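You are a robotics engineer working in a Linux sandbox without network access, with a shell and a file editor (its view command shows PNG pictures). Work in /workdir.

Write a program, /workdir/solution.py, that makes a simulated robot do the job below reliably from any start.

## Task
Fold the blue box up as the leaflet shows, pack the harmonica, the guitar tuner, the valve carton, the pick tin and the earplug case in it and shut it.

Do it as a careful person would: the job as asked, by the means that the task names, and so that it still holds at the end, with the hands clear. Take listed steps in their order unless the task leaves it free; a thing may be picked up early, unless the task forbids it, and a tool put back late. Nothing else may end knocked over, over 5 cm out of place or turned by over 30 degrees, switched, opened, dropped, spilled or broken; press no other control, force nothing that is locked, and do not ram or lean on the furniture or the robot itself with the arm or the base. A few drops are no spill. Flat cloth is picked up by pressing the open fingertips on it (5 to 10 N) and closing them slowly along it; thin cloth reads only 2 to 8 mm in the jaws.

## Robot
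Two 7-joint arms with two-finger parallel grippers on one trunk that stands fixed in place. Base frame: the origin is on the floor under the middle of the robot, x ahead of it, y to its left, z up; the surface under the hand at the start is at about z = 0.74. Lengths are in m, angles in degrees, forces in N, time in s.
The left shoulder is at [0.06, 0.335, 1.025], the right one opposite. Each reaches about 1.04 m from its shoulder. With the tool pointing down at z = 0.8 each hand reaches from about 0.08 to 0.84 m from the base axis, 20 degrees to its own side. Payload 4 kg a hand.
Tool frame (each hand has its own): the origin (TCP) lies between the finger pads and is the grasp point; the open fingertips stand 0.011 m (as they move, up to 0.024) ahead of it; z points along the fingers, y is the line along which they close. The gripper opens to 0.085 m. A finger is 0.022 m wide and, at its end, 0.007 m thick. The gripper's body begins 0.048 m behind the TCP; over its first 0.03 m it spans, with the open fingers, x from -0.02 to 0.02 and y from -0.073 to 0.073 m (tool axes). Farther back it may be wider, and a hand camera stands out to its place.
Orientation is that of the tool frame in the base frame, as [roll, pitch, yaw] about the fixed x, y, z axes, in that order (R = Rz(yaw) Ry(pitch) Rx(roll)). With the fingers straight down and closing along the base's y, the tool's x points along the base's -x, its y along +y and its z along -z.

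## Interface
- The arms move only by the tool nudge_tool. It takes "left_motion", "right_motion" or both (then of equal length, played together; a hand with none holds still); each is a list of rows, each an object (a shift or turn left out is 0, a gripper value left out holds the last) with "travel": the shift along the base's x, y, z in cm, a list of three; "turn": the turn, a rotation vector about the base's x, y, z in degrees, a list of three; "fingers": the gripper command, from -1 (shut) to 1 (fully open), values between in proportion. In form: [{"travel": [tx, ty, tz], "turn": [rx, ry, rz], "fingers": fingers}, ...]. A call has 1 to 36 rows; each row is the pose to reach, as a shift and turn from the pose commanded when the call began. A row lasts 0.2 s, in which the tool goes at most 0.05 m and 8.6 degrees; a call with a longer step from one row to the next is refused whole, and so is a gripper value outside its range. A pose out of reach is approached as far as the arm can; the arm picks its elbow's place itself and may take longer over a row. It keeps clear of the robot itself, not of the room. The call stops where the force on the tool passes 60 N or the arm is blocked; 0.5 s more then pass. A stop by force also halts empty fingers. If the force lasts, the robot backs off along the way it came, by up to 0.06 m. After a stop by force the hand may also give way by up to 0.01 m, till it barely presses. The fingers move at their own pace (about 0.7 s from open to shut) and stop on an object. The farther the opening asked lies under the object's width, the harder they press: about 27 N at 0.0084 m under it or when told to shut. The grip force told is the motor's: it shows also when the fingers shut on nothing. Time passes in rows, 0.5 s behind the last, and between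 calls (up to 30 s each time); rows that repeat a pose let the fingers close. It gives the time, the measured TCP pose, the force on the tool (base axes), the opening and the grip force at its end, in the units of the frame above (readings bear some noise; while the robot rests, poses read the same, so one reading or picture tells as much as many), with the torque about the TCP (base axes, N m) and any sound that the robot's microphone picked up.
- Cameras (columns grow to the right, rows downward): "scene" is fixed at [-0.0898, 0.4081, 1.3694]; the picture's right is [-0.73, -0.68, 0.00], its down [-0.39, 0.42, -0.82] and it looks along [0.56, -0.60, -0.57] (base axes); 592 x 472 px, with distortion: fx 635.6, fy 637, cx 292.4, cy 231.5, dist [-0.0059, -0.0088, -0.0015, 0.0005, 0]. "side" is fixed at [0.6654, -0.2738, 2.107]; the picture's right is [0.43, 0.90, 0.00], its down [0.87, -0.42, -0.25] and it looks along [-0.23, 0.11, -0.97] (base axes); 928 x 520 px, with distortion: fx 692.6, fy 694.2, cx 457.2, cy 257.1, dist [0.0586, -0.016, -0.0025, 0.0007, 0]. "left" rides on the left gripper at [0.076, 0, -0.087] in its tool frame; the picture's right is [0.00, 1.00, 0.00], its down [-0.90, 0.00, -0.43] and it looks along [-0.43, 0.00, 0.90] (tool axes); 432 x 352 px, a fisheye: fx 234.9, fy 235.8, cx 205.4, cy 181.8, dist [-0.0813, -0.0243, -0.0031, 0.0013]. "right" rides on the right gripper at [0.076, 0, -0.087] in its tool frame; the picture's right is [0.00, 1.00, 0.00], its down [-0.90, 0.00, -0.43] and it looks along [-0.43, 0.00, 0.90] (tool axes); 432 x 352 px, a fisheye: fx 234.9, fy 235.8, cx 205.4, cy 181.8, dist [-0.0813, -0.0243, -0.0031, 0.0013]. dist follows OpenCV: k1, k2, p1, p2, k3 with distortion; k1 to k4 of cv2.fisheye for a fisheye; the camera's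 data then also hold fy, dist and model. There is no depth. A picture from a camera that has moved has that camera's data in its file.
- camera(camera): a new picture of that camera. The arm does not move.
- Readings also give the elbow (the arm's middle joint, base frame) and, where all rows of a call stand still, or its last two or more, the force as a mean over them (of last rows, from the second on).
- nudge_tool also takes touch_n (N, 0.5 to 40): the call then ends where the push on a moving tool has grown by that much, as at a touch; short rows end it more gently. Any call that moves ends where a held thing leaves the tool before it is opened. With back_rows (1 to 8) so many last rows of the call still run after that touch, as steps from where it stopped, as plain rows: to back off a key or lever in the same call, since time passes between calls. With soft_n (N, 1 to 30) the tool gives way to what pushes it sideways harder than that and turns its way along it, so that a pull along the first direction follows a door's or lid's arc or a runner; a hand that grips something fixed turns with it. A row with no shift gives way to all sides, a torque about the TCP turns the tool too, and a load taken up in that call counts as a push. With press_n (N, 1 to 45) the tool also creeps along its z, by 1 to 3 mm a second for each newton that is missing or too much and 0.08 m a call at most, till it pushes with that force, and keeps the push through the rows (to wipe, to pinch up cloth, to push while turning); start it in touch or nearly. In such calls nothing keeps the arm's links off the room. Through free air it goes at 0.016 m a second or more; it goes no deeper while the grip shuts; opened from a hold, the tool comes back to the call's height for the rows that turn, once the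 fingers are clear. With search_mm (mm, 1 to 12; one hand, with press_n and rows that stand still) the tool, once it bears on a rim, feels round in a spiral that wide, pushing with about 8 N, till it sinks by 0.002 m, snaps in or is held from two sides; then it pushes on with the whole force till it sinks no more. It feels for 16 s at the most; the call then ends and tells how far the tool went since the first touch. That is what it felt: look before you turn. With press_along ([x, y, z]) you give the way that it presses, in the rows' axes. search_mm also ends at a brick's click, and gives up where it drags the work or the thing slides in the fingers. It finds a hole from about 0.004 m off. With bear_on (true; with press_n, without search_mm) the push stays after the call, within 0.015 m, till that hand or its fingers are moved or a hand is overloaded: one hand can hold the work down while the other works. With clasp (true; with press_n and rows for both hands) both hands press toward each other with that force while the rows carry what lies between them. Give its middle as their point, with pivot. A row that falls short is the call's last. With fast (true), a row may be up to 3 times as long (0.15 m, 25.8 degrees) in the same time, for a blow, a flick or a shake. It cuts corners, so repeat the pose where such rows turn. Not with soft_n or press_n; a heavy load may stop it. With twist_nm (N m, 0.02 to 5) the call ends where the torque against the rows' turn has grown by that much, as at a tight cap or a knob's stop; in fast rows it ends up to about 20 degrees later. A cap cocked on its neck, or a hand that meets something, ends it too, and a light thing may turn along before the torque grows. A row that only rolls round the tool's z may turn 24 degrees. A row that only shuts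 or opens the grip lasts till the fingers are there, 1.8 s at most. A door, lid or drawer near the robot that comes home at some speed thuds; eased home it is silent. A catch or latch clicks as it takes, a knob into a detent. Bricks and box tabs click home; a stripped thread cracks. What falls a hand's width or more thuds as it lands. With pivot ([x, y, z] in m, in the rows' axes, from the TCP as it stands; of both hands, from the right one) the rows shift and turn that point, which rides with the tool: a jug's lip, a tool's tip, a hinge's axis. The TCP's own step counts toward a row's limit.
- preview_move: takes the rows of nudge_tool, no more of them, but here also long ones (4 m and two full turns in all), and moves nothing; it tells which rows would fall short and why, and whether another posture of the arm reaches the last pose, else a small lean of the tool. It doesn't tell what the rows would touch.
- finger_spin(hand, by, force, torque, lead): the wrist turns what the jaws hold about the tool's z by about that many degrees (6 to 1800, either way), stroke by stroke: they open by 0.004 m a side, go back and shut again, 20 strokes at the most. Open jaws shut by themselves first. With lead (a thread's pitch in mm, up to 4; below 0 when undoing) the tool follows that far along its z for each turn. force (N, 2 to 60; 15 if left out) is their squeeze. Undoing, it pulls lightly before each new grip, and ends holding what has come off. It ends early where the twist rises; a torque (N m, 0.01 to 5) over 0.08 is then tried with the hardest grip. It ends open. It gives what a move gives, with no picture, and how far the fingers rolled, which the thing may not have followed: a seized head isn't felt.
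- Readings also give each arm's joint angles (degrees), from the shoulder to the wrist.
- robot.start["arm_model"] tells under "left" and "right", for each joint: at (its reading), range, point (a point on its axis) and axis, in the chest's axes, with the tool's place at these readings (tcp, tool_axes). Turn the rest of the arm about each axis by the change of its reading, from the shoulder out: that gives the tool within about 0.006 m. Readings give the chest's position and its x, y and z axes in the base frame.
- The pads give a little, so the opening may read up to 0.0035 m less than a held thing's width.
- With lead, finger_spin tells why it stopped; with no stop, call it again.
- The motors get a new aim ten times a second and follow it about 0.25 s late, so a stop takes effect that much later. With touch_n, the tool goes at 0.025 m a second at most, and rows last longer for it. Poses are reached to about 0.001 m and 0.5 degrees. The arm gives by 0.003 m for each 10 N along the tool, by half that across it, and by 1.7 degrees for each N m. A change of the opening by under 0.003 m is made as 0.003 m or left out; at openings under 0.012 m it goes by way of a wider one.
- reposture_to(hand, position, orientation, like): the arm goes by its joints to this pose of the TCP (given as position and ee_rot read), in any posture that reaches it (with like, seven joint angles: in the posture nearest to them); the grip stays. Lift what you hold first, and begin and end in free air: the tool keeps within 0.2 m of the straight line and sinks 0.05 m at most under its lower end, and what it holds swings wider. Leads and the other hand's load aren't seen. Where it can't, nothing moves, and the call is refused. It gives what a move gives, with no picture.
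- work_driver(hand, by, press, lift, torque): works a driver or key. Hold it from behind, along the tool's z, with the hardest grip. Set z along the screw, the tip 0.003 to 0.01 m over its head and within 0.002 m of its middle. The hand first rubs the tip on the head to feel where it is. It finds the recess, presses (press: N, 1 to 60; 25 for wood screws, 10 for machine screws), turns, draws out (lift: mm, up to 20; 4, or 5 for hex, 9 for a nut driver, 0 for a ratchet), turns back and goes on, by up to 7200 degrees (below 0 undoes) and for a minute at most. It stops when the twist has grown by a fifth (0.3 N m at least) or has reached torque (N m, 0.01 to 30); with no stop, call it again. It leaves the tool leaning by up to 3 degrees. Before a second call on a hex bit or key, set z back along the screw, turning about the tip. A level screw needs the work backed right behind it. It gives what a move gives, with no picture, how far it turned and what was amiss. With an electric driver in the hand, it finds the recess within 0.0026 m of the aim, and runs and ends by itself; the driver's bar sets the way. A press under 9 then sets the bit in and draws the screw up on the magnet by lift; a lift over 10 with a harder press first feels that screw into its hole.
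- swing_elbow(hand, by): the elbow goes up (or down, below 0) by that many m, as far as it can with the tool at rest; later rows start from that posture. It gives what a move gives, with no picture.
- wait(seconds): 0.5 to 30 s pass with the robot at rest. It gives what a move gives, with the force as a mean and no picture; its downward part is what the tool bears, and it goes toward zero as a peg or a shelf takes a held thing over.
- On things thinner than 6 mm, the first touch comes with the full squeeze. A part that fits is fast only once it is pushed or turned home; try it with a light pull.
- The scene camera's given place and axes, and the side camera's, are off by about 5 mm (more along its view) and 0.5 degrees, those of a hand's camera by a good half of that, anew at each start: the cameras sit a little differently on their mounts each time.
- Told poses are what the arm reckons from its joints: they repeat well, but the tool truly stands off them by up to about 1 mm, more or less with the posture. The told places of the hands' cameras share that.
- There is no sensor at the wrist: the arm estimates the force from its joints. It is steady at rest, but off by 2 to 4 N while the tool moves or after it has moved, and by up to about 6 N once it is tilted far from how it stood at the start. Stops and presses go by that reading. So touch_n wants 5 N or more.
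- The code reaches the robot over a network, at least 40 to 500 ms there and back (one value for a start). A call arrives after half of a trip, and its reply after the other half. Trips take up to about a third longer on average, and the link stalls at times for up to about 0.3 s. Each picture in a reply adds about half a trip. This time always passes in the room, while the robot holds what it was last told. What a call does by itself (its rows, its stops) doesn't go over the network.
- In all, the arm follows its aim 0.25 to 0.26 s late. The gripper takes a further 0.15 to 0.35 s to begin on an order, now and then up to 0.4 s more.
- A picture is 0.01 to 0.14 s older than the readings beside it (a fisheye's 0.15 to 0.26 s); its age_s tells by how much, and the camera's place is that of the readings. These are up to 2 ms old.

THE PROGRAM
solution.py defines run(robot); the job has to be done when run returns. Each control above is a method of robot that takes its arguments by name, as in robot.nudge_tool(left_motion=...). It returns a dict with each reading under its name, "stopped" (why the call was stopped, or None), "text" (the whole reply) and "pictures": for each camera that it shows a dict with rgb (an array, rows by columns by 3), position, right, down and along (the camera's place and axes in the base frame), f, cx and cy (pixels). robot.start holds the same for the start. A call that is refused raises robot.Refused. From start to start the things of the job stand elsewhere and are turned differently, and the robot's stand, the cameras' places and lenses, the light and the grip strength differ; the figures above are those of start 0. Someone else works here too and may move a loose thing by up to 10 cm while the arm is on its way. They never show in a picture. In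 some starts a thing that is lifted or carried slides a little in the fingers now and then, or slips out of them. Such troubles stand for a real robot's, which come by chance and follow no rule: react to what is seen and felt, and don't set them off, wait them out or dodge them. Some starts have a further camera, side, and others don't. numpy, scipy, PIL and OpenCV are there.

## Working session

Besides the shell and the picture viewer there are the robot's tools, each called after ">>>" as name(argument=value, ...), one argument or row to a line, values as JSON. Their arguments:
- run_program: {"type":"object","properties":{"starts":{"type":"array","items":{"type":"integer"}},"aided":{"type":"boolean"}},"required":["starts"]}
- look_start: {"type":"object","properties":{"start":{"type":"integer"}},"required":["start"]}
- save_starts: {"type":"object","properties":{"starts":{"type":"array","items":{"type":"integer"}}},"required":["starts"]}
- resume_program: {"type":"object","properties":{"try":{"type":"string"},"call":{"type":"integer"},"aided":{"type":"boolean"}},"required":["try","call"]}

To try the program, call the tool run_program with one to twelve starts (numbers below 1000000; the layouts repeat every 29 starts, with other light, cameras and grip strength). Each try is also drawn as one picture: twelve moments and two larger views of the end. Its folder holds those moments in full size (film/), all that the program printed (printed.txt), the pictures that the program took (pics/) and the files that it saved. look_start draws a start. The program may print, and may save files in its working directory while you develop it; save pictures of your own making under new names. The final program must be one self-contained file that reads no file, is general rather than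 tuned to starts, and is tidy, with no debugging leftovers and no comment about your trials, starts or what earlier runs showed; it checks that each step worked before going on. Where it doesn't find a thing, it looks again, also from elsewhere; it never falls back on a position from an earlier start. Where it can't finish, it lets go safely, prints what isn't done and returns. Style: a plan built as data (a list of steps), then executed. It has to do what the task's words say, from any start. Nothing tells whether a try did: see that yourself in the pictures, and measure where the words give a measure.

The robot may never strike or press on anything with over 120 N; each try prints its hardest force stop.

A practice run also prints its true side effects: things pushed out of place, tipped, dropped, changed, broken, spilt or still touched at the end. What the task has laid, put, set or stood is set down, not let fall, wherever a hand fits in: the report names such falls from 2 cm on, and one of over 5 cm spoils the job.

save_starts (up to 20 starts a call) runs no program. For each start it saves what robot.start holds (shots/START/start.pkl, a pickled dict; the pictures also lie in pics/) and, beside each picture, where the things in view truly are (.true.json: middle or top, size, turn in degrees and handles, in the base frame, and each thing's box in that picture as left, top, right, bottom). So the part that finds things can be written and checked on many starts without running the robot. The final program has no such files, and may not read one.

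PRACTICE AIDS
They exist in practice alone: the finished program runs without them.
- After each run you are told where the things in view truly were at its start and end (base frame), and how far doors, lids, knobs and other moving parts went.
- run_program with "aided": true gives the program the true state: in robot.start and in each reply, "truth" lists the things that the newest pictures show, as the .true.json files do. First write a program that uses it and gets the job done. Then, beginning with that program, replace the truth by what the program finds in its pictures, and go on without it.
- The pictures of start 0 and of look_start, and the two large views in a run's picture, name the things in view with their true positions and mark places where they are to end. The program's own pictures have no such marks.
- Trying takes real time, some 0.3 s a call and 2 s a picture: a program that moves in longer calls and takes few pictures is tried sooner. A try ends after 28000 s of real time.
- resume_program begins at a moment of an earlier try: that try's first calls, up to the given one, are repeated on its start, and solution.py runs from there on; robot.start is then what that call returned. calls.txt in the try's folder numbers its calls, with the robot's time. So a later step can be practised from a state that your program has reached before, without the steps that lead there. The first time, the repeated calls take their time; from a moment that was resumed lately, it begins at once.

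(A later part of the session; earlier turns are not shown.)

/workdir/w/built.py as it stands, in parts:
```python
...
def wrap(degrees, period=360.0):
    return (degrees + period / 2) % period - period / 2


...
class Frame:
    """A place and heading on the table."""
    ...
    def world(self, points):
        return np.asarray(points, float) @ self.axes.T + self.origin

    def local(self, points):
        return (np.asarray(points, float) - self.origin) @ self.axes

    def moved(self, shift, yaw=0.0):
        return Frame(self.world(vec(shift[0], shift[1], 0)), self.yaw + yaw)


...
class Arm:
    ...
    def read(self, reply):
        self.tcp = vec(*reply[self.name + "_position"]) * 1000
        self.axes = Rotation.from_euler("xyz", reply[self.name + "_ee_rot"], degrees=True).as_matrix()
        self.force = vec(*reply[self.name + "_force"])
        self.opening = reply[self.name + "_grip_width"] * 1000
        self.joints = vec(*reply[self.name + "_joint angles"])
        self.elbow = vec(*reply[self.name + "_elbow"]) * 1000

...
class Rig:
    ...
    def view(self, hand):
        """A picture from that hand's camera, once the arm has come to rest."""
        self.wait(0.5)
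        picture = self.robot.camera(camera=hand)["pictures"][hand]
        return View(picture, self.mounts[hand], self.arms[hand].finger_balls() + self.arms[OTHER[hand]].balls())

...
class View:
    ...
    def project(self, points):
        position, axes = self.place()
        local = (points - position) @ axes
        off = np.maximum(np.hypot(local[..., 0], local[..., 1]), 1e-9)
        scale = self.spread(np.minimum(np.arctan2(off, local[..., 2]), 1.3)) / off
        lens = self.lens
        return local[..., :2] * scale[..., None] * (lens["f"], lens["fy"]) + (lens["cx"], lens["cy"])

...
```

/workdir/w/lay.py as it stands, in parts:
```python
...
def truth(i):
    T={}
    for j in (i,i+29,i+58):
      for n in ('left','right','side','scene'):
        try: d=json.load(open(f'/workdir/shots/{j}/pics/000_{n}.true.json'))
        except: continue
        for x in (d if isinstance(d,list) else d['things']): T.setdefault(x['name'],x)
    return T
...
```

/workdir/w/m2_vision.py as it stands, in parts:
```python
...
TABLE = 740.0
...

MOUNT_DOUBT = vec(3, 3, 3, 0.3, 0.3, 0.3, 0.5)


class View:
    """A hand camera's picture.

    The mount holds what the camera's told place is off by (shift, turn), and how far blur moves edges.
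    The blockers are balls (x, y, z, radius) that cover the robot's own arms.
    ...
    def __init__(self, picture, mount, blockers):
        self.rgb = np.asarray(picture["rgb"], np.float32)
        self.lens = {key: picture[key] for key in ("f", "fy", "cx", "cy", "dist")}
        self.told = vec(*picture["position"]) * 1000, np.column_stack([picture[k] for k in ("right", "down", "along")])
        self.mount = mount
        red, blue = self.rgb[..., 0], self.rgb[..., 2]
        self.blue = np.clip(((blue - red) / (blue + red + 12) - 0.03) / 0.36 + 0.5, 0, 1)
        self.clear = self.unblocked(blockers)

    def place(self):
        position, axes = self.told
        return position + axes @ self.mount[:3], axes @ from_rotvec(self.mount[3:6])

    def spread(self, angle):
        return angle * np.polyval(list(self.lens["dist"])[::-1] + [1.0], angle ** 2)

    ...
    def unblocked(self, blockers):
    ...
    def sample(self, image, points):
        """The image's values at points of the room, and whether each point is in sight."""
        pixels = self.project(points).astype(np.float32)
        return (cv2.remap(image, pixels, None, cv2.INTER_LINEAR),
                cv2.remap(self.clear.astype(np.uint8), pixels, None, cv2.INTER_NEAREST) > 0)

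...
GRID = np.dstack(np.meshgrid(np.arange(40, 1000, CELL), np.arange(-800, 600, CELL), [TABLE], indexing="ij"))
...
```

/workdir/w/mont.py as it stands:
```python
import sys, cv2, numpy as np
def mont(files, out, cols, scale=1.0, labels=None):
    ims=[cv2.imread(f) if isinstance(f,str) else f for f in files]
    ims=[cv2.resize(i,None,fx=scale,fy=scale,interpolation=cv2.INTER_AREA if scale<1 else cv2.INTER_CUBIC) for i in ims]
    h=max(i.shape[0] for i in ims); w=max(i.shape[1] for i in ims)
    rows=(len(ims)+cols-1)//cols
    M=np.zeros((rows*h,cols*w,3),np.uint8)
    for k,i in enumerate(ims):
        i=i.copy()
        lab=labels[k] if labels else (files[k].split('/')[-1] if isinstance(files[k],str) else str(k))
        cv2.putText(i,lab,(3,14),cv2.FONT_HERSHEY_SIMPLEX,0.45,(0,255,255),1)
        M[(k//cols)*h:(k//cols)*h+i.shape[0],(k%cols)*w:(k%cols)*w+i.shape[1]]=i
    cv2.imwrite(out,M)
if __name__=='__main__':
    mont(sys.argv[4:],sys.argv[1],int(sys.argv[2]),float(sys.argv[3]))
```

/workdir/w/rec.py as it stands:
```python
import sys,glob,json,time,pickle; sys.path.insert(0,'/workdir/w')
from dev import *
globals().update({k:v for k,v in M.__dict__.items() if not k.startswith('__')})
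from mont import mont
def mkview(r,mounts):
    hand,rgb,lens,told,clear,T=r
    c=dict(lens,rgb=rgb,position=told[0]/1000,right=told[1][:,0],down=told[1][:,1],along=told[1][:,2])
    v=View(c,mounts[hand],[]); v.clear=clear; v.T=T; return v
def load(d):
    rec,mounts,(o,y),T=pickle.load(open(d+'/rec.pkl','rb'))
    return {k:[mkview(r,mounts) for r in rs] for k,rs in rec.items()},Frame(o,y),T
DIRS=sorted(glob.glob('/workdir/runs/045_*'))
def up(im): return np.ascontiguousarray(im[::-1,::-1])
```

View /workdir/w/a.png

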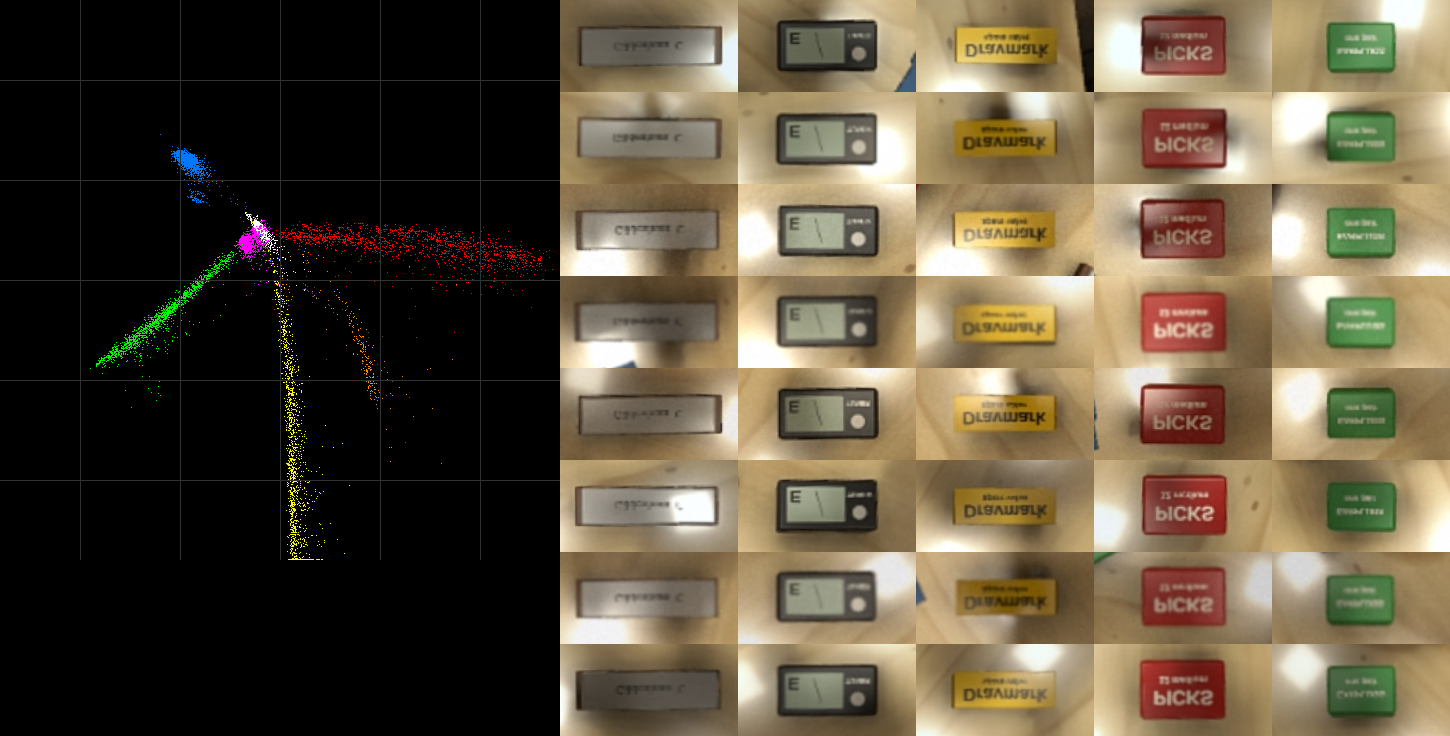

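```bash
cd /workdir/w; git mv 2>/dev/null; mv m3_job.py m4_job.py; python3 - <<'E'
p='m2_vision.py'; s=open(p).read()
s=s.replace('''        self.clear = self.unblocked(blockers)
''','''        self.clear = self.unblocked(blockers)
        self.logs = np.log(self.rgb + 8)
        redness, blueness = self.logs[..., 0] - self.logs[..., 1], self.logs[..., 2] - self.logs[..., 1]
        warm = self.clear & (self.rgb[..., 1] > 70) & (red < 240) & (abs(redness - 0.2) < 0.17) & (abs(blueness + 0.4) < 0.28)
        wood = (np.median(redness[warm]), np.median(blueness[warm])) if warm.sum() > 2000 else WOOD
        self.hue = np.float32(redness - wood[0]), np.float32(blueness - wood[1])
        self.bare = np.maximum(self.near_hue(0, 0, 0.17) * ramp(red, 25, 45), ramp(red, 215, 240))
''')
s=s.replace('''    def place(self):''','''    def near_hue(self, redness, blueness, spread):
        return ramp(np.hypot(self.hue[0] - redness, self.hue[1] - blueness), 1.3 * spread, 0.7 * spread)

    def place(self):''')
s=s.replace('''MOUNT_DOUBT = vec(3, 3, 3, 0.3, 0.3, 0.3, 0.5)
''','''MOUNT_DOUBT = vec(3, 3, 3, 0.3, 0.3, 0.3, 0.5)
WOOD = (0.15, -0.35)  # log(red / green) and log(blue / green) of the table top


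def ramp(values, zero, one):
    return np.clip((values - zero) / (one - zero), 0, 1).astype(np.float32)
''')
open(p,'w').write(s)
E
cat > m3_things.py <<'E'


# ---------------------------------------------------------------------------- the things to pack

def grey(view):
    return view.near_hue(-0.12, 0.23, 0.15)


def red(view):
    return ramp(view.hue[0], 0.05, 0.3) * ramp(view.hue[1], -0.15, 0.0)


def green(view):
    return ramp(view.hue[0], -0.2, -0.35) * ramp(view.hue[1], 0.25, 0.12)


def yellow(view):
    return ramp(view.hue[1], -0.15, -0.4) * ramp(view.hue[0], 0.3, 0.2)


class Thing:
    """Size is given along the tool's x, between the jaws and upward."""

    def __init__(self, size, colour):
        self.size, self.colour = vec(*size), colour


THINGS = {"guitar tuner": Thing((70, 36, 17), grey),
          "valve carton": Thing((70, 25, 25), yellow),
          "pick tin": Thing((41, 59, 18), red),
          "earplug case": Thing((34, 48, 19), green),
          "harmonica": Thing((102, 28, 19), grey)}


def match_rectangle(view, colour, size, around, reach, turns, cell):
    """The best place near a frame, in its plane, for a sharp-edged rectangle of that colour. Returns (score, frame)."""
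    half = int((reach + max(size) / 2 + 12) / cell)
    steps = np.arange(-half, half + 1) * cell
    plane = np.dstack(np.meshgrid(steps, steps, [0.0]))
    ground = np.maximum(view.bare, view.blue)
    layers, seen = view.sample(np.dstack([view.logs, colour(view)]), around.world(plane))
    ground = view.sample(ground, around.world(plane))[0]
    seen = cv2.erode(seen.astype(np.float32), np.ones((3, 3)))
    within = np.hypot(plane[..., 0], plane[..., 1]) <= reach
    length, width = size[0] / cell, size[1] / cell
    best = (0.0, around)
    for angle in turns:
        spin = cv2.getRotationMatrix2D((half, half), float(angle), 1.0)
        turned, bare, sight = (cv2.warpAffine(image, spin, seen.shape) for image in (layers, ground, seen))

        def total(image, columns, rows, shift=(0, 0)):
            summed = cv2.boxFilter(image, -1, (int(columns) | 1, int(rows) | 1), normalize=False)
            return cv2.warpAffine(summed, np.float32([[1, 0, shift[0]], [0, 1, shift[1]]]), seen.shape)

        def mean(image, *window):
            unseen = np.maximum(0.6 * window[0] * window[1] - total(sight, *window), 1e-3)
            return (total(image * sight, *window) + 0.2 * unseen) / (total(sight, *window) + unseen)
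        slopes = [np.linalg.norm(cv2.Sobel(turned[..., :3], -1, *order, scale=1 / (8 * cell)), axis=2)
                  for order in ((1, 0), (0, 1))]
        ends, sides = (np.maximum(a - b, 0) / (a + 0.15) for a, b in (slopes, slopes[::-1]))
        score = mean(turned[..., 3], length, width)
        margin = 0.0
        for sign in (1, -1):
            score *= (mean(ends, 1, 0.8 * width, (sign * length / 2, 0))
                      * mean(sides, 0.8 * length, 1, (0, sign * width / 2))) ** 0.25
            margin += (mean(bare, 8 / cell, width, (sign * (length / 2 + 8 / cell), 0))
                       + mean(bare, length, 8 / cell, (0, sign * (width / 2 + 8 / cell)))) / 4
        score *= np.sqrt(np.maximum(margin, 0)) * within
        row, column = np.unravel_index(np.nanargmax(score), score.shape)
        if score[row, column] > best[0]:
            best = float(score[row, column]), around.moved((0, 0), angle).moved(plane[row, column])
    return best


def find_thing(view, thing, around, reach):
    """Where the thing's top is, within reach of a point at that height. Returns (score, frame)."""
    _, rough = match_rectangle(view, thing.colour, thing.size[:2], Frame(around, 0), reach, range(0, 180, 6), 2.0)
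    return match_rectangle(view, thing.colour, thing.size[:2], rough, 5, np.arange(-6, 6.1, 1.0), 0.7)
E
cat > t1.py <<'E'
from rec import *
np.set_printoptions(precision=1,suppress=True)
t0=time.time(); n_=0
for n,th in THINGS.items():
  out=[]
  for d in DIRS:
    V,box,T=load(d); txt=''
    for key,vs in (('items',V['items']),(n,V[n])):
      for v in vs:
        if n not in v.T: 
            t=None
        else: t=v.T[n]
        c=v.place()[0]+v.place()[1][:,2]*0; p,ax=v.place()
        ctr=vec(480,p[1]+76,TABLE+th.size[2]) if key=='items' else vec(*(vec(*V[n][0].T[n]['centre'])*1000)[:2],TABLE+th.size[2])
        sc,f=find_thing(v,th,ctr,330 if key=='items' else 110); n_+=1
        if t:
            tf=Frame(vec(*t['centre'])*1000,t['yaw']+(90 if n in('pick tin','earplug case') else 0)); e=tf.local(f.origin)[:2]; da=wrap(f.yaw-tf.yaw,180)
            good=np.abs(e).max()<8
        txt+=(f" {sc:.2f}" if t and good else f" !{sc:.2f}")+(f"({e[0]:.0f},{e[1]:.0f},{da:.0f})" if t and good and key!='items' else '')
    out.append(txt)
  print(n); print(' |'.join(out[:4])); print(' |'.join(out[4:]))
print((time.time()-t0)/n_)
E
python3 t1.py
```

```text
guitar tuner
 0.53 0.53 0.70(0,0,0) 0.70(0,0,0) | !0.11 0.61 0.74(0,1,0) 0.68(0,1,0) | 0.44 0.55 0.70(1,1,0) 0.71(1,1,0) | 0.45 0.54 0.67(-0,-1,0) 0.62(0,0,0)
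 0.47 0.40 0.69(1,-0,-1) 0.66(1,-0,0) | 0.37 0.38 0.67(0,0,1) 0.63(0,-1,0) | !0.07 0.52 0.62(-1,-1,-1) 0.61(-1,-1,-1) | 0.51 !0.10 0.64(1,-0,0) 0.67(0,0,0)
valve carton
 !0.27 0.50 0.51(1,-1,1) 0.67(1,-0,0) | 0.26 0.07 0.53(0,0,0) 0.71(-1,-1,0) | 0.39 0.13 0.35(-0,-1,-1) 0.63(0,-1,0) | 0.43 0.42 0.38(-1,1,0) 0.21(-1,-0,0)
 0.45 0.50 0.29(-1,-1,1) 0.64(-1,-1,0) | 0.52 !0.21 0.43(0,0,0) 0.57(1,0,0) | 0.40 0.29 0.47(1,-1,-1) 0.59(-0,-0,0) | 0.46 0.46 0.27(0,0,0) 0.28(1,-1,0)
pick tin
 0.53 0.50 0.62(0,-1,0) 0.60(-1,-0,0) | 0.58 0.54 0.57(0,-1,0) 0.60(-0,-1,0) | 0.55 !0.04 0.52(-1,-0,0) 0.54(-1,1,0) | 0.45 0.49 0.58(0,0,0) 0.53(2,-0,0)
 0.40 0.30 0.53(0,0,1) 0.54(0,0,1) | 0.51 0.57 0.62(-1,-1,0) 0.60(-1,-1,0) | !0.03 0.49 0.57(-1,-1,0) 0.64(-1,0,0) | 0.49 0.44 0.65(-1,1,0) 0.60(1,1,0)
earplug case
 !0.03 0.50 0.61(1,-0,0) !0.21 | 0.34 0.54 0.57(-1,-0,0) 0.51(-1,1,0) | !0.07 0.47 0.58(2,0,0) 0.54(1,0,0) | !0.03 0.45 0.57(1,-0,0) 0.51(-1,0,0)
 !0.03 0.46 0.60(-1,0,0) 0.62(1,-0,0) | 0.47 !0.03 0.61(1,-1,1) 0.51(0,1,-1) | !0.21 0.42 0.51(1,1,0) 0.50(-0,-0,-1) | 0.47 !0.10 0.53(1,-1,0) 0.44(-2,-0,1)
harmonica
 0.47 0.26 0.48(1,-0,0) 0.34(2,-1,0) | 0.29 0.45 0.51(1,-1,1) 0.42(2,-1,1) | 0.38 0.40 0.46(-1,-1,-1) 0.33(-3,-1,-1) | 0.38 0.36 0.41(-2,1,0) !0.27
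 0.41 0.32 0.45(1,-1,0) 0.33(3,-0,0) | 0.23 0.44 0.44(-1,-0,0) 0.32(-3,0,0) | 0.26 0.32 0.34(-1,-1,-1) 0.31(-3,-0,-1) | 0.39 !0.08 0.45(-1,-1,-1) 0.37(-2,-1,0)
0.8752312928438186
```

```bash
cd /workdir/w; python3 - <<'E'
p='m3_things.py'; s=open(p).read()
a=s.index('def match_rectangle'); 
s=s[:a]+'''def match_block(view, colour, size, around, reach, turns, cell):
    """The best place, near a frame and level with it, for the top of a block of that colour. Returns (score, frame).

    A place scores by the colour of the top, by all four edges being sharp and by bare table or card around it.
    """
    half = int((reach + max(size) / 2 + 12) / cell)
    steps = np.arange(-half, half + 1) * cell
    plane = np.dstack(np.meshgrid(steps, steps, [0.0]))
    top, seen = view.sample(np.dstack([view.logs, colour(view)]), around.world(plane))
    foot = view.sample(view.logs, around.world(plane - Z * size[2]))[0]
    ground = view.sample(np.maximum(view.bare, view.blue), around.world(plane))[0]
    layers = top[..., :3].copy(), foot, top[..., 3].copy(), ground, cv2.erode(np.float32(seen), np.ones((3, 3)))
    within = np.hypot(plane[..., 0], plane[..., 1]) <= reach
    best = (0.0, around)

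    def total(image, window, shift):
        summed = cv2.boxFilter(image, -1, tuple(int(side / cell) | 1 for side in window), normalize=False)
        return cv2.warpAffine(summed, np.column_stack([np.eye(2), -shift[:2] / cell]), seen.shape)

    def mean(image, sight, window, shift):
        count = total(sight, window, shift)
        unseen = np.maximum(0.6 * np.prod(np.maximum(window, cell) / cell) - count, 1e-3)
        return np.maximum(total(image * sight, window, shift) + 0.2 * unseen, 0) / (count + unseen)

    def edges(image):
        slopes = [np.linalg.norm(cv2.Sobel(image, -1, *order, scale=1 / (8 * cell)), axis=2) for order in ((1, 0), (0, 1))]
        return [np.maximum(across - along, 0) / (across + 0.15) for across, along in (slopes, slopes[::-1])]

    for angle in turns:
        frame, spin = around.moved((0, 0), angle), cv2.getRotationMatrix2D((half, half), float(angle), 1.0)
        top, foot, tint, ground, sight = (cv2.warpAffine(layer, spin, seen.shape) for layer in layers)
        eye = frame.local(view.place()[0])
        score, margin = mean(tint, sight, size[:2], np.zeros(2)), 0.0
        for axis, upper, lower in zip((X, Y), edges(top), edges(foot)):
            span = (size * (1 - axis))[:2]
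            for out in (axis, -axis):
                edge = np.maximum(upper, lower * ((eye - plane) @ out > 0))
                score *= mean(edge, sight, 0.8 * span, out * size / 2) ** 0.25
                margin += mean(ground, sight, span + 8 * axis[:2], out * (size / 2 + 8)) / 4
        score *= np.sqrt(margin) * within
        cell_index = np.unravel_index(np.argmax(score), score.shape)
        if score[cell_index] > best[0]:
            best = float(score[cell_index]), frame.moved(plane[cell_index])
    return best


def find_thing(view, thing, around, reach):
    """Where the thing's top is, within reach of a point at that height. Returns (score, frame)."""
    _, rough = match_block(view, thing.colour, thing.size, Frame(around, 0), reach, range(0, 180, 6), 2.0)
    return match_block(view, thing.colour, thing.size, rough, 5, np.arange(-6, 6.1, 1.0), 0.7)
'''
open(p,'w').write(s)
E
python3 t1.py; cat > t2.py <<'E'
from rec import *
ims=[]
for d,n,key,k in ((3,'harmonica','harmonica',1),(1,'valve carton','items',1),(3,'valve carton','valve carton',1),(7,'valve carton','valve carton',0)):
    V,box,T=load(DIRS[d]); v=V[key][k]; th=THINGS[n]
    sc,f=find_thing(v,th,vec(*(vec(*V[n][0].T[n]['centre'])*1000)[:2],TABLE+th.size[2]),110)
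    im=v.rgb[:,:,::-1].astype('u1').copy(); a,b=th.size[:2]/2
    cv2.polylines(im,[np.rint(v.project(f.world([(a,b,0),(a,-b,0),(-a,-b,0),(-a,b,0)]))).astype('i4')],True,(0,0,255))
    ims+=[im,(np.dstack([v.bare,th.colour(v),v.clear*0.3])*255).astype('u1')]
mont(ims,'a.png',4,0.8)
E
python3 t2.py
```

```text
guitar tuner
 0.53 0.52 0.70(0,0,0) 0.71(1,-0,-1) | !0.14 0.62 0.74(0,1,0) 0.68(0,1,0) | 0.45 0.56 0.70(1,1,0) 0.72(0,1,0) | 0.45 0.55 0.67(-0,-1,0) 0.62(0,0,0)
 0.47 0.41 0.69(1,-0,-1) 0.66(1,-0,0) | 0.39 0.39 0.67(0,0,1) 0.64(1,-1,0) | !0.08 0.52 0.62(-1,-1,-1) 0.60(-1,-1,-1) | 0.50 !0.11 0.64(1,-0,0) 0.67(0,0,0)
valve carton
 !0.27 0.51 0.51(1,-1,-1) 0.67(1,-0,0) | 0.26 0.07 0.54(1,-0,0) 0.71(-1,-1,0) | 0.40 0.14 0.35(-0,-1,-1) 0.63(0,-1,0) | 0.43 0.43 0.38(-1,1,0) 0.21(-1,-0,0)
 0.46 0.52 0.30(0,-1,1) 0.65(-1,-1,0) | 0.55 !0.22 0.45(0,0,0) 0.60(1,0,0) | 0.43 0.30 0.47(1,-1,-1) 0.63(-0,-1,0) | 0.46 0.46 0.28(0,0,0) 0.29(1,-1,0)
pick tin
 0.53 0.50 0.62(0,-1,0) 0.60(-1,-0,0) | 0.58 0.54 0.57(0,-1,0) 0.60(-0,-1,0) | 0.57 !0.04 0.52(-1,0,0) 0.54(-1,1,0) | 0.45 0.49 0.58(0,0,0) 0.53(2,-0,0)
 0.41 0.32 0.53(0,0,1) 0.54(0,0,1) | 0.51 0.57 0.62(-1,-1,0) 0.60(-1,-1,0) | !0.03 0.49 0.56(-1,-1,0) 0.64(-1,0,0) | 0.49 0.44 0.65(-1,1,0) 0.60(1,1,0)
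earplug case
 !0.03 0.54 0.62(1,0,1) !0.21 | 0.35 0.54 0.57(-1,-0,0) 0.52(-1,1,0) | !0.07 0.49 0.58(1,0,0) 0.56(1,0,0) | !0.03 0.45 0.58(0,0,0) 0.51(-1,0,1)
 !0.03 0.47 0.60(-1,0,0) 0.62(1,-0,-1) | 0.48 !0.03 0.61(1,0,0) 0.51(0,0,0) | !0.21 0.42 0.51(1,1,0) 0.50(-0,-0,-1) | 0.49 !0.10 0.53(-0,-1,-1) 0.45(-1,-0,-2)
harmonica
 0.47 0.26 0.48(1,-0,0) 0.34(2,-1,0) | 0.30 0.46 0.51(1,-1,1) 0.42(2,-1,1) | 0.38 0.40 0.46(-1,-1,-1) 0.33(-3,-1,-1) | 0.39 0.37 0.41(-2,1,0) !0.30
 0.41 !0.32 0.45(1,-1,0) 0.33(3,-0,0) | 0.27 0.44 0.45(-1,-0,0) 0.34(-3,-0,0) | 0.26 0.32 0.34(-1,-1,-1) 0.31(-3,-0,-1) | 0.39 !0.08 0.45(-1,-1,-1) 0.39(-2,-1,0)
1.2787304371595383
```

View /workdir/w/a.png

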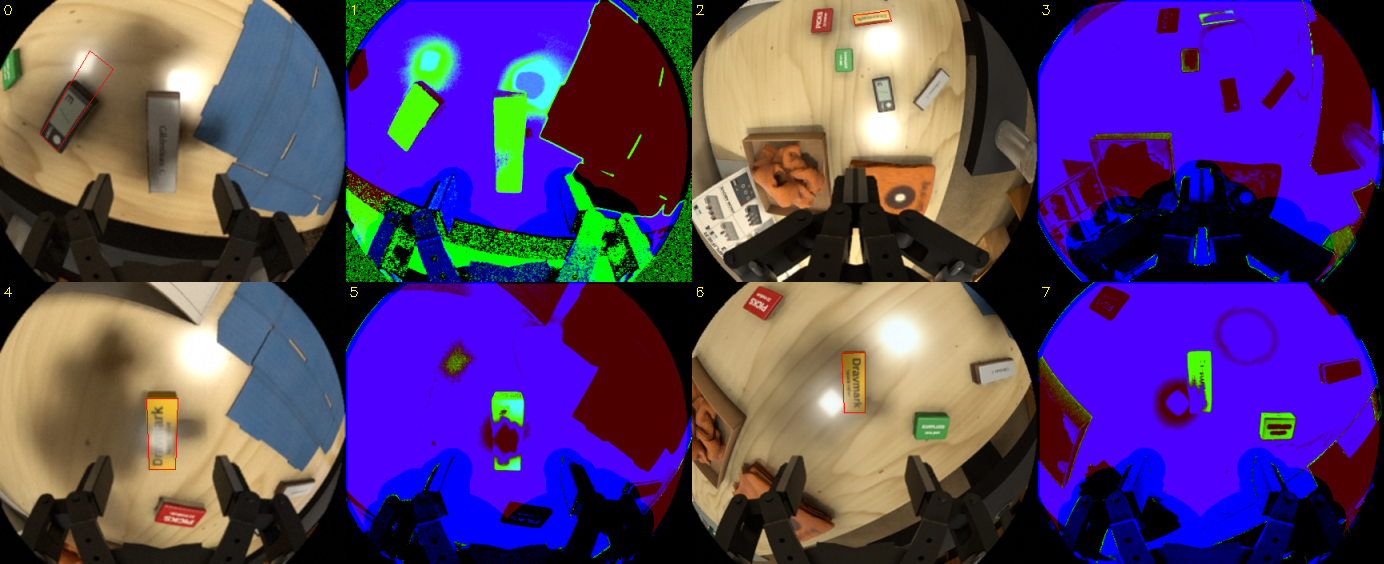

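```bash
cd /workdir/w; python3 - <<'E'
p='m3_things.py'; s=open(p).read()
s=s.replace("return [np.maximum(across - along, 0) / (across + 0.15) for across, along in (slopes, slopes[::-1])]","return [ramp(across - along, 0.02, 0.12) for across, along in (slopes, slopes[::-1])]")
s=s.replace("score, margin = mean(tint, sight, size[:2], np.zeros(2)), 0.0","score, margin = np.sqrt(mean(tint, sight, size[:2], np.zeros(2))), 0.0")
s=s.replace("out * size / 2) ** 0.25","out * size / 2) ** 0.5")
s=s.replace("ramp(view.hue[1], -0.15, -0.4) * ramp(view.hue[0], 0.3, 0.2)","ramp(view.hue[1], -0.1, -0.35) * ramp(abs(view.hue[0] - 0.05), 0.25, 0.15)")
s=s.replace("+ 0.2 * unseen","+ 0.3 * unseen")
open(p,'w').write(s)
E
python3 t1.py
```

```text
guitar tuner
 0.89 0.88 0.90(1,-1,0) 0.94(1,-1,0) | !0.15 0.95 0.95(1,1,0) 0.92(1,1,0) | 0.84 0.89 0.92(0,1,-1) 0.95(0,1,-1) | 0.91 0.93 0.95(-1,0,0) 0.92(1,-0,-2)
 0.83 0.78 0.88(2,-1,-1) 0.88(-1,0,0) | 0.79 0.73 0.93(1,-1,-1) 0.92(-0,-1,-1) | !0.09 0.91 0.87(1,-2,0) 0.90(1,-1,0) | 0.89 !0.09 0.86(-1,0,-2) 0.95(-1,1,-1)
valve carton
 !0.43 0.88 0.90(1,-1,-1) 0.97(-0,-1,0) | 0.42 !0.06 0.92(-1,0,0) 0.96(0,-1,-1) | 0.68 !0.23 0.73(0,0,-1) 0.96(-1,-1,0) | 0.84 0.81 0.76(-1,1,0) 0.52(-1,-0,0)
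 0.78 0.94 0.62(-1,-1,-1) 0.95(-1,-1,0) | 0.96 !0.25 0.87(0,0,0) 0.90(0,0,1) | 0.67 0.35 0.87(2,-1,0) 0.96(1,-1,0) | 0.87 0.80 0.67(1,-1,-1) 0.62(1,-1,1)
pick tin
 0.90 0.86 0.87(-1,-1,0) 0.86(-1,-0,0) | 0.94 0.94 0.82(0,-1,1) 0.89(-0,-1,0) | 0.93 !0.09 0.75(-1,-0,1) 0.81(-1,1,1) | 0.90 0.93 0.91(0,-1,0) 0.86(1,0,-1)
 0.78 0.65 0.78(1,0,1) 0.84(0,0,-1) | 0.92 0.93 0.87(0,-1,0) 0.87(-1,-1,-1) | !0.09 0.95 0.86(-1,-1,1) 0.93(-1,0,0) | 0.89 0.86 0.93(0,1,0) 0.89(1,1,-1)
earplug case
 !0.06 0.95 0.90(1,-0,0) !0.25 | 0.45 0.95 0.90(-1,-0,2) 0.82(-1,-0,0) | !0.10 0.91 0.88(2,0,1) 0.87(1,0,0) | !0.05 0.92 0.91(1,-0,0) 0.85(-1,0,1)
 !0.06 0.87 0.88(-1,0,-1) 0.93(1,-0,1) | 0.89 !0.08 0.95(1,0,0) 0.81(0,0,-1) | 0.32 0.82 0.85(1,1,0) 0.81(-0,-0,-1) | 0.94 !0.14 0.86(1,-0,-1) 0.77(-2,-0,1)
harmonica
 0.90 !0.35 0.81(1,1,-2) 0.53(2,-1,-1) | 0.39 0.74 0.88(0,-1,0) 0.63(2,-1,1) | 0.68 0.67 0.85(-1,-1,-1) 0.59(-3,-1,-1) | 0.54 0.56 0.69(-2,1,0) 0.57(-3,-1,0)
 0.78 !0.41 0.71(1,-1,0) 0.51(3,-0,0) | 0.31 0.74 0.72(-1,-0,0) 0.33(-3,0,0) | 0.20 0.42 0.60(-1,-1,-1) 0.43(-3,-0,-1) | 0.62 !0.14 0.78(-1,-1,-1) 0.75(-2,-1,0)
1.2500122427940368
```

```bash
cd /workdir/w; python3 - <<'E'
p='m3_things.py'; s=open(p).read()
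s=s.replace("ramp(across - along, 0.02, 0.12)","ramp(across - along, 0.02, 0.25 / cell)")
s=s.replace('''    _, rough = match_block(view, thing.colour, thing.size, Frame(around, 0), reach, range(0, 180, 6), 2.0)
    return match_block(view, thing.colour, thing.size, rough, 5, np.arange(-6, 6.1, 1.0), 0.7)
''','''    score, rough = match_block(view, thing.colour, thing.size, Frame(around, 0), reach, range(0, 180, 6), 2.0)
    return score, match_block(view, thing.colour, thing.size, rough, 5, np.arange(-6, 6.1, 1.0), 0.7)[1]
''')
open(p,'w').write(s)
p='m2_vision.py'; s=open(p).read()
s=s.replace('''        self.bare = np.maximum(self.near_hue(0, 0, 0.17) * ramp(red, 25, 45), ramp(red, 215, 240))
''','''        self.wood = self.near_hue(0, 0, 0.15) * ramp(red, 85, 115)
        self.bare = np.maximum(self.near_hue(0, 0, 0.17) * ramp(red, 25, 45), ramp(red, 215, 240))
''')
open(p,'w').write(s)
E
cat > t2.py <<'E'
from rec import *
ims=[]
for d in DIRS:
    V,box,T=load(d); S=[v.sample(v.wood,GRID) for v in V['first']+V['calib']]
    w=np.max([a*b for a,b in S],0); seen=np.max([b for a,b in S],0)
    m=sum(a*b for a,b in S)/np.maximum(sum(b for a,b in S),1)
    ims.append(up((np.dstack([w,m,~seen*0.4])*255).astype('u1')))
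mont(ims,'a.png',4,1.1)
E
python3 t2.py
```

```text
(no output)
```

View /workdir/w/a.png

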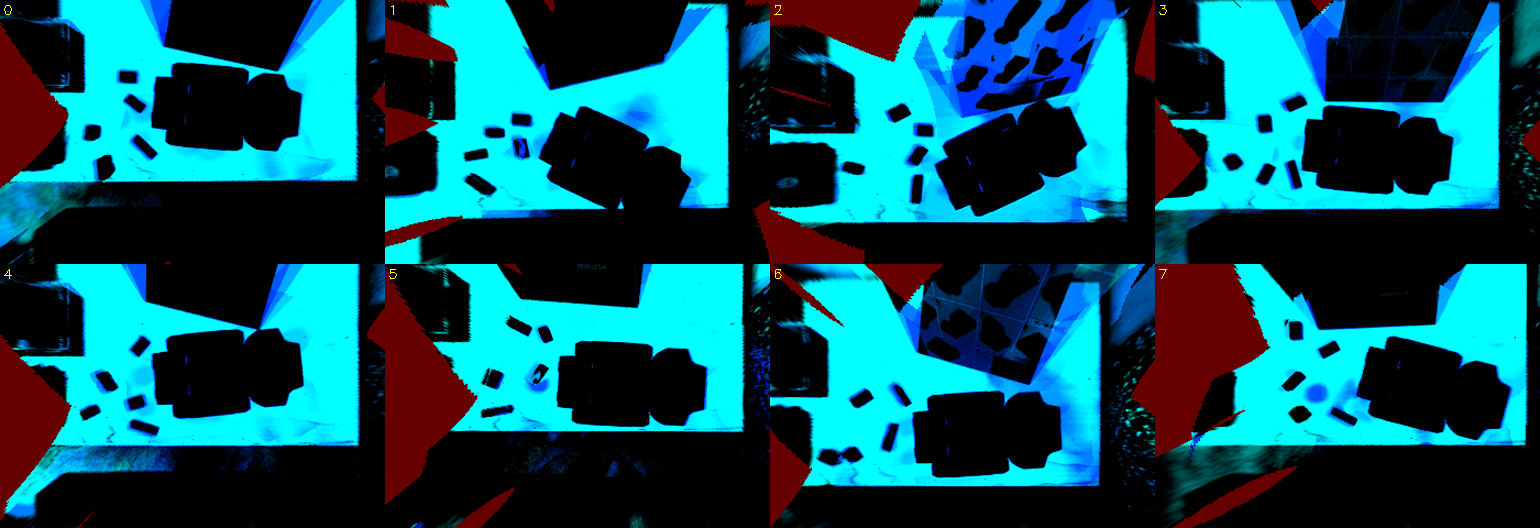

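```bash
cd /workdir; python3 - <<'E'
p='w/m2_vision.py'; s=open(p).read()
s=s.replace("warm = self.clear & (self.rgb[..., 1] > 70) & (red < 240) & (abs(redness - 0.2) < 0.17) & (abs(blueness + 0.4) < 0.28)","warm = self.clear & (abs(red - 165) < 75) & (np.hypot(redness - WOOD[0], blueness - WOOD[1]) < 0.15)")
open(p,'w').write(s)
E
for r in 021 024 025 027 038 040; do echo "#### $r"; tail -n +5 runs/${r}_start1/solution.py | cut -c1-260; done
```

```text
#### 021
    s,j,label=begin(robot)
    def look(): s.camera(camera='side'); j.box=s.true_frame()
    def clear(): j.go({h:[(j.tip(h)*[1,1,0]+Z*110,),(j.tip(h)*[1,1,0]+Z*110+Y*(60 if h==RIGHT else -60),)] for h in HANDS}); look()
    s.verbose=False
    if label is None:
        j.box=s.true_frame(); j.home()
    def side(sg,pusher,holder,hy):
        out=X*sg; hinge=vec(96.6*sg,0,0); ax=upright(X,out[:2]*2)
        j.go({holder:j.hold_path(holder,(-25*sg,35*hy),upright(-X,(-8*sg,25*hy))),pusher:j.edge_path(pusher,hinge,out,53,ax)})
        j.bear(holder,40)
        j.fold_flap(pusher,hinge,out,53,153,25,ax)
    side(1,LEFT,RIGHT,1); clear(); s.mark('near')
    side(-1,RIGHT,LEFT,-1); look(); s.mark('far')
    j.fold_ear(RIGHT,-1,1,152,8,upright(-X)); look()
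    j.fold_ear(RIGHT,1,1,152,8,upright(-X)); look(); s.mark('ear2'); clear()
    j.go({RIGHT:j.hold_path(RIGHT,(0,30),upright(-X,(0,25)))}); j.bear(RIGHT,40)
    j.fold_ear(LEFT,-1,-1,152,8,upright(-X)); look()
    j.fold_ear(LEFT,1,-1,152,8,upright(-X)); look(); s.mark('ears')
    s.verbose=True
    ax=upright(Y,(0,-2))
    j.go({LEFT:j.edge_path(LEFT,vec(0,-140,0),-Y,52,ax)}); s.camera(camera='side'); s.camera(camera='scene'); s.camera(camera='left')
    j.raise_front(LEFT,ax); look(); s.camera(camera='scene'); s.mark('front')
    j.roll_front(LEFT,-X)
    j.go({LEFT:[(None,None,40)]*3+[(j.tip(LEFT)+Z*70,)]}); look(); s.camera(camera='left'); s.mark('roll')
#### 024
    s,j,label=begin(robot); s.skip=('back ear',)
    def look(): s.camera(camera='side'); j.box=s.true_frame()
    ax=upright(Y,(0,-2)); s.verbose=False
    j.nudge_side(LEFT,1,upright(-X)); j.nudge_side(LEFT,-1,upright(-X))
    j.go({LEFT:j.edge_path(LEFT,vec(0,-140,0),-Y,52,ax)}); s.camera(camera='side'); s.camera(camera='scene'); s.camera(camera='left')
    s.mark('nudged'); s.verbose=True
    j.crease_roll(LEFT,ax); look(); s.camera(camera='scene'); s.mark('creased')
    j.raise_front(LEFT,ax); look(); s.mark('front')
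    j.roll_front(LEFT,-X)
    j.go({LEFT:[(None,None,40)]*3+[(j.tip(LEFT)+Z*70,)]}); look(); s.camera(camera='left'); s.mark('roll')
#### 025
    s,j,label=begin(robot); s.skip=('back ear',)
    def look(): s.camera(camera='side'); j.box=s.true_frame()
    look()
    j.roll_front(LEFT,-X)
    for k in range(2): j.rig.wait(3)
    s.camera(camera='scene');s.camera(camera='left'); look()
    for k in range(3):
        j.go({LEFT:[(vec(0,-74,30),upright(-X),28)]*3}); 
        j.go({LEFT:[(vec(0,-77,30),upright(-X),14),(vec(0,-78,26),upright(-X),0)]+[(None,None,0)]*4}); j.rig.wait(2)
    s.camera(camera='scene');s.camera(camera='left'); look(); s.mark('pinched')
    j.go({LEFT:[(None,None,40)]*3+[(j.tip(LEFT)+Z*70,)]}); look(); s.camera(camera='left'); s.mark('roll')
#### 027
    s,j,label=begin(robot); s.skip=('back ear',)
    def look(): s.camera(camera='side'); j.box=s.true_frame()
    look()
    ax=upright(Y,(0,32))
    j.go({RIGHT:[(j.tip(RIGHT)+Z*90,),(vec(68,0,95),ax),(vec(68,-85,72),ax)]})
    for k in range(7):
        j.go({RIGHT:[(j.aim(RIGHT)-Z*4,)],LEFT:[(j.aim(LEFT)-Z*2,)]},step=3)
        if j.rig.sounds: break
    j.rig.wait(2)
    s.camera(camera='scene');s.camera(camera='left'); look(); s.mark('pushed')
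    j.go({RIGHT:[(j.tip(RIGHT)+Z*20,),(vec(60,0,120),)]})
    j.go({LEFT:[(None,None,40)]*3+[(j.tip(LEFT)+Z*70,)]}); look(); s.camera(camera='left'); s.mark('roll')
#### 038
    s,j,label=begin(robot); s.skip=('ear','side','front wall','inner','wall top')
    def look(): s.camera(camera='side'); j.box=s.true_frame()
    look(); s.verbose=False
    j.go({RIGHT:[(vec(0,300,130),upright(Y))]})
    for hinge,out,hold,ang,sec,ax in ((vec(92,226,0),X,(-25,195),164,25,upright(-X,(2,0))),(vec(-92,226,0),-X,(25,195),164,25,upright(-X,(-2,0))),(vec(0,288,0),Y,(0,205),125,1,upright(Y,(0,2)))):
        j.go({RIGHT:j.edge_path(RIGHT,hinge,out,45,ax)})
        j.go({LEFT:j.hold_path(LEFT,hold,upright(-X,(0,-28)))})
        j.bear(LEFT,40)
        j.fold_flap(RIGHT,hinge,out,44.5,ang,sec,ax); 
        j.go({LEFT:[(j.tip(LEFT)+Z*20,),(j.tip(LEFT)+vec(0,-60,110),)]})
        look(); s.mark('wing')
    j.go({LEFT:j.hold_path(LEFT,(-20,0),upright(-X,(0,-22)))}); j.bear(LEFT,25)
    j.rig.call('swing_elbow',hand=RIGHT,by=0.2); s.mark('held')
    ax=upright(Y,(0,2)); s.verbose=True
    def P(*a): return j.corner_path(RIGHT,[on_flap(*a)],ax,Y)[0]
    j.go({RIGHT:[(vec(0,335,60),ax),(vec(0,335,29),),P(0,0,90,27),P(0,0,100,27)]},step=8)
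    for part in ((5,12),(20,30),(45,60),(75,88)):
        j.go({RIGHT:[P(a,6,np.interp(a,(10,70),(98,82)),27) for a in part]},step=12)
    j.rig.wait(15); s.camera(camera='scene')
    j.go({RIGHT:[P(a,3,np.interp(a,(40,88),(55,82)),27) for a in (75,60,45,35)]},step=20); look(); s.mark('back')
#### 040
    s,j,label=begin(robot); s.skip=('ear','side','front wall','inner','wall top')
    def look(): s.camera(camera='side'); j.box=s.true_frame()
    def go(*a,**k):
        r=j.go(*a,**k)
        if r: raise Failed(r)
    look(); s.verbose=False
    for hinge,out,hold,ang,sec,ax in ((vec(0,288,0),Y,(0,205),98,0.5,upright(Y,(0,2))),):
        j.go({RIGHT:j.edge_path(RIGHT,hinge,out,45,ax)})
        j.go({LEFT:j.hold_path(LEFT,hold,upright(-X,(0,-28)))})
        j.bear(LEFT,40)
        j.fold_flap(RIGHT,hinge,out,44.5,ang,sec,ax); 
        j.go({LEFT:[(j.tip(LEFT)+Z*20,),(j.tip(LEFT)+vec(0,-60,110),)]})
        look(); s.mark('wing')
    j.go({LEFT:j.hold_path(LEFT,(-20,35),upright(-X,(0,-42)))}); j.bear(LEFT,20)
    j.rig.call('swing_elbow',hand=RIGHT,by=0.2); s.mark('held'); s.verbose=True
    def pose(back, flap, radius=20):
        return on_lid(back, 0, LID, 0) + radius * toward(back + flap), upright(-X, (0, 90 - back - flap))
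    go({RIGHT:j.over(RIGHT,vec(0,306,20),upright(-X),opening=62.0,height=80)})
    go({RIGHT:[(vec(0,288+w/2-w/7,20),None,w) for w in (50,40,30,20,10,0,0,0)]})
    for part in ((10,20,30,45),(55,65,75),(82,88)):
        go({RIGHT:[pose(a,np.interp(a,(0,45,90),(90,58,42))) for a in part]},step=15)
    s.camera(camera='side'); j.rig.wait(15); s.camera(camera='scene')
    go({RIGHT:[pose(a,46) for a in (75,60,45)]},step=20)
    go({RIGHT:[(None,None,30.0)]}); go({RIGHT:[pose(45,46,70)]}); look(); s.mark('back')
```

```bash
cd /workdir/w; cat > t3.py <<'E'
from lay import *
# clearance between the finger footprints at an item and its neighbours / the leaflet
S={'harmonica':0,'guitar tuner':0,'valve carton':0,'pick tin':90,'earplug case':90}
out=[]
def dist(P,t):
    f=Frame(vec(*t['centre'])*1000,t['yaw']); q=np.abs(f.local(P)[:,:2])-vec(*t['size'][:2])*500
    return np.linalg.norm(np.maximum(q,0),axis=1).min()
for i in range(29):
    T=truth(i); row=[]
    for n,a in S.items():
        if n not in T: continue
        t=T[n]; f=Frame(vec(*t['centre'])*1000,t['yaw']+a); w=THINGS[n].size[1]
        P=f.world([(x,s*w/2,0) for x in (-11,0,11) for s in (1,-1)])
        d=min((dist(P,u),m) for m,u in T.items() if m!=n and 'size' in u and not m.startswith(('blue','goal')))
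        row.append((round(d[0]),n[:4],d[1][:8]))
    out.append((min(row),i))
print(sorted(out)[:12])
E
python3 t3.py
```

```text
[((22, 'earp', 'valve ca'), 25), ((24, 'earp', 'guitar t'), 0), ((25, 'earp', 'pick tin'), 20), ((26, 'pick', 'guitar t'), 1), ((28, 'valv', 'guitar t'), 5), ((29, 'valv', 'harmonic'), 22), ((30, 'pick', 'guitar t'), 12), ((32, 'pick', 'harmonic'), 28), ((33, 'earp', 'guitar t'), 19), ((33, 'earp', 'guitar t'), 26), ((41, 'guit', 'harmonic'), 9), ((42, 'pick', 'harmonic'), 18)]
```

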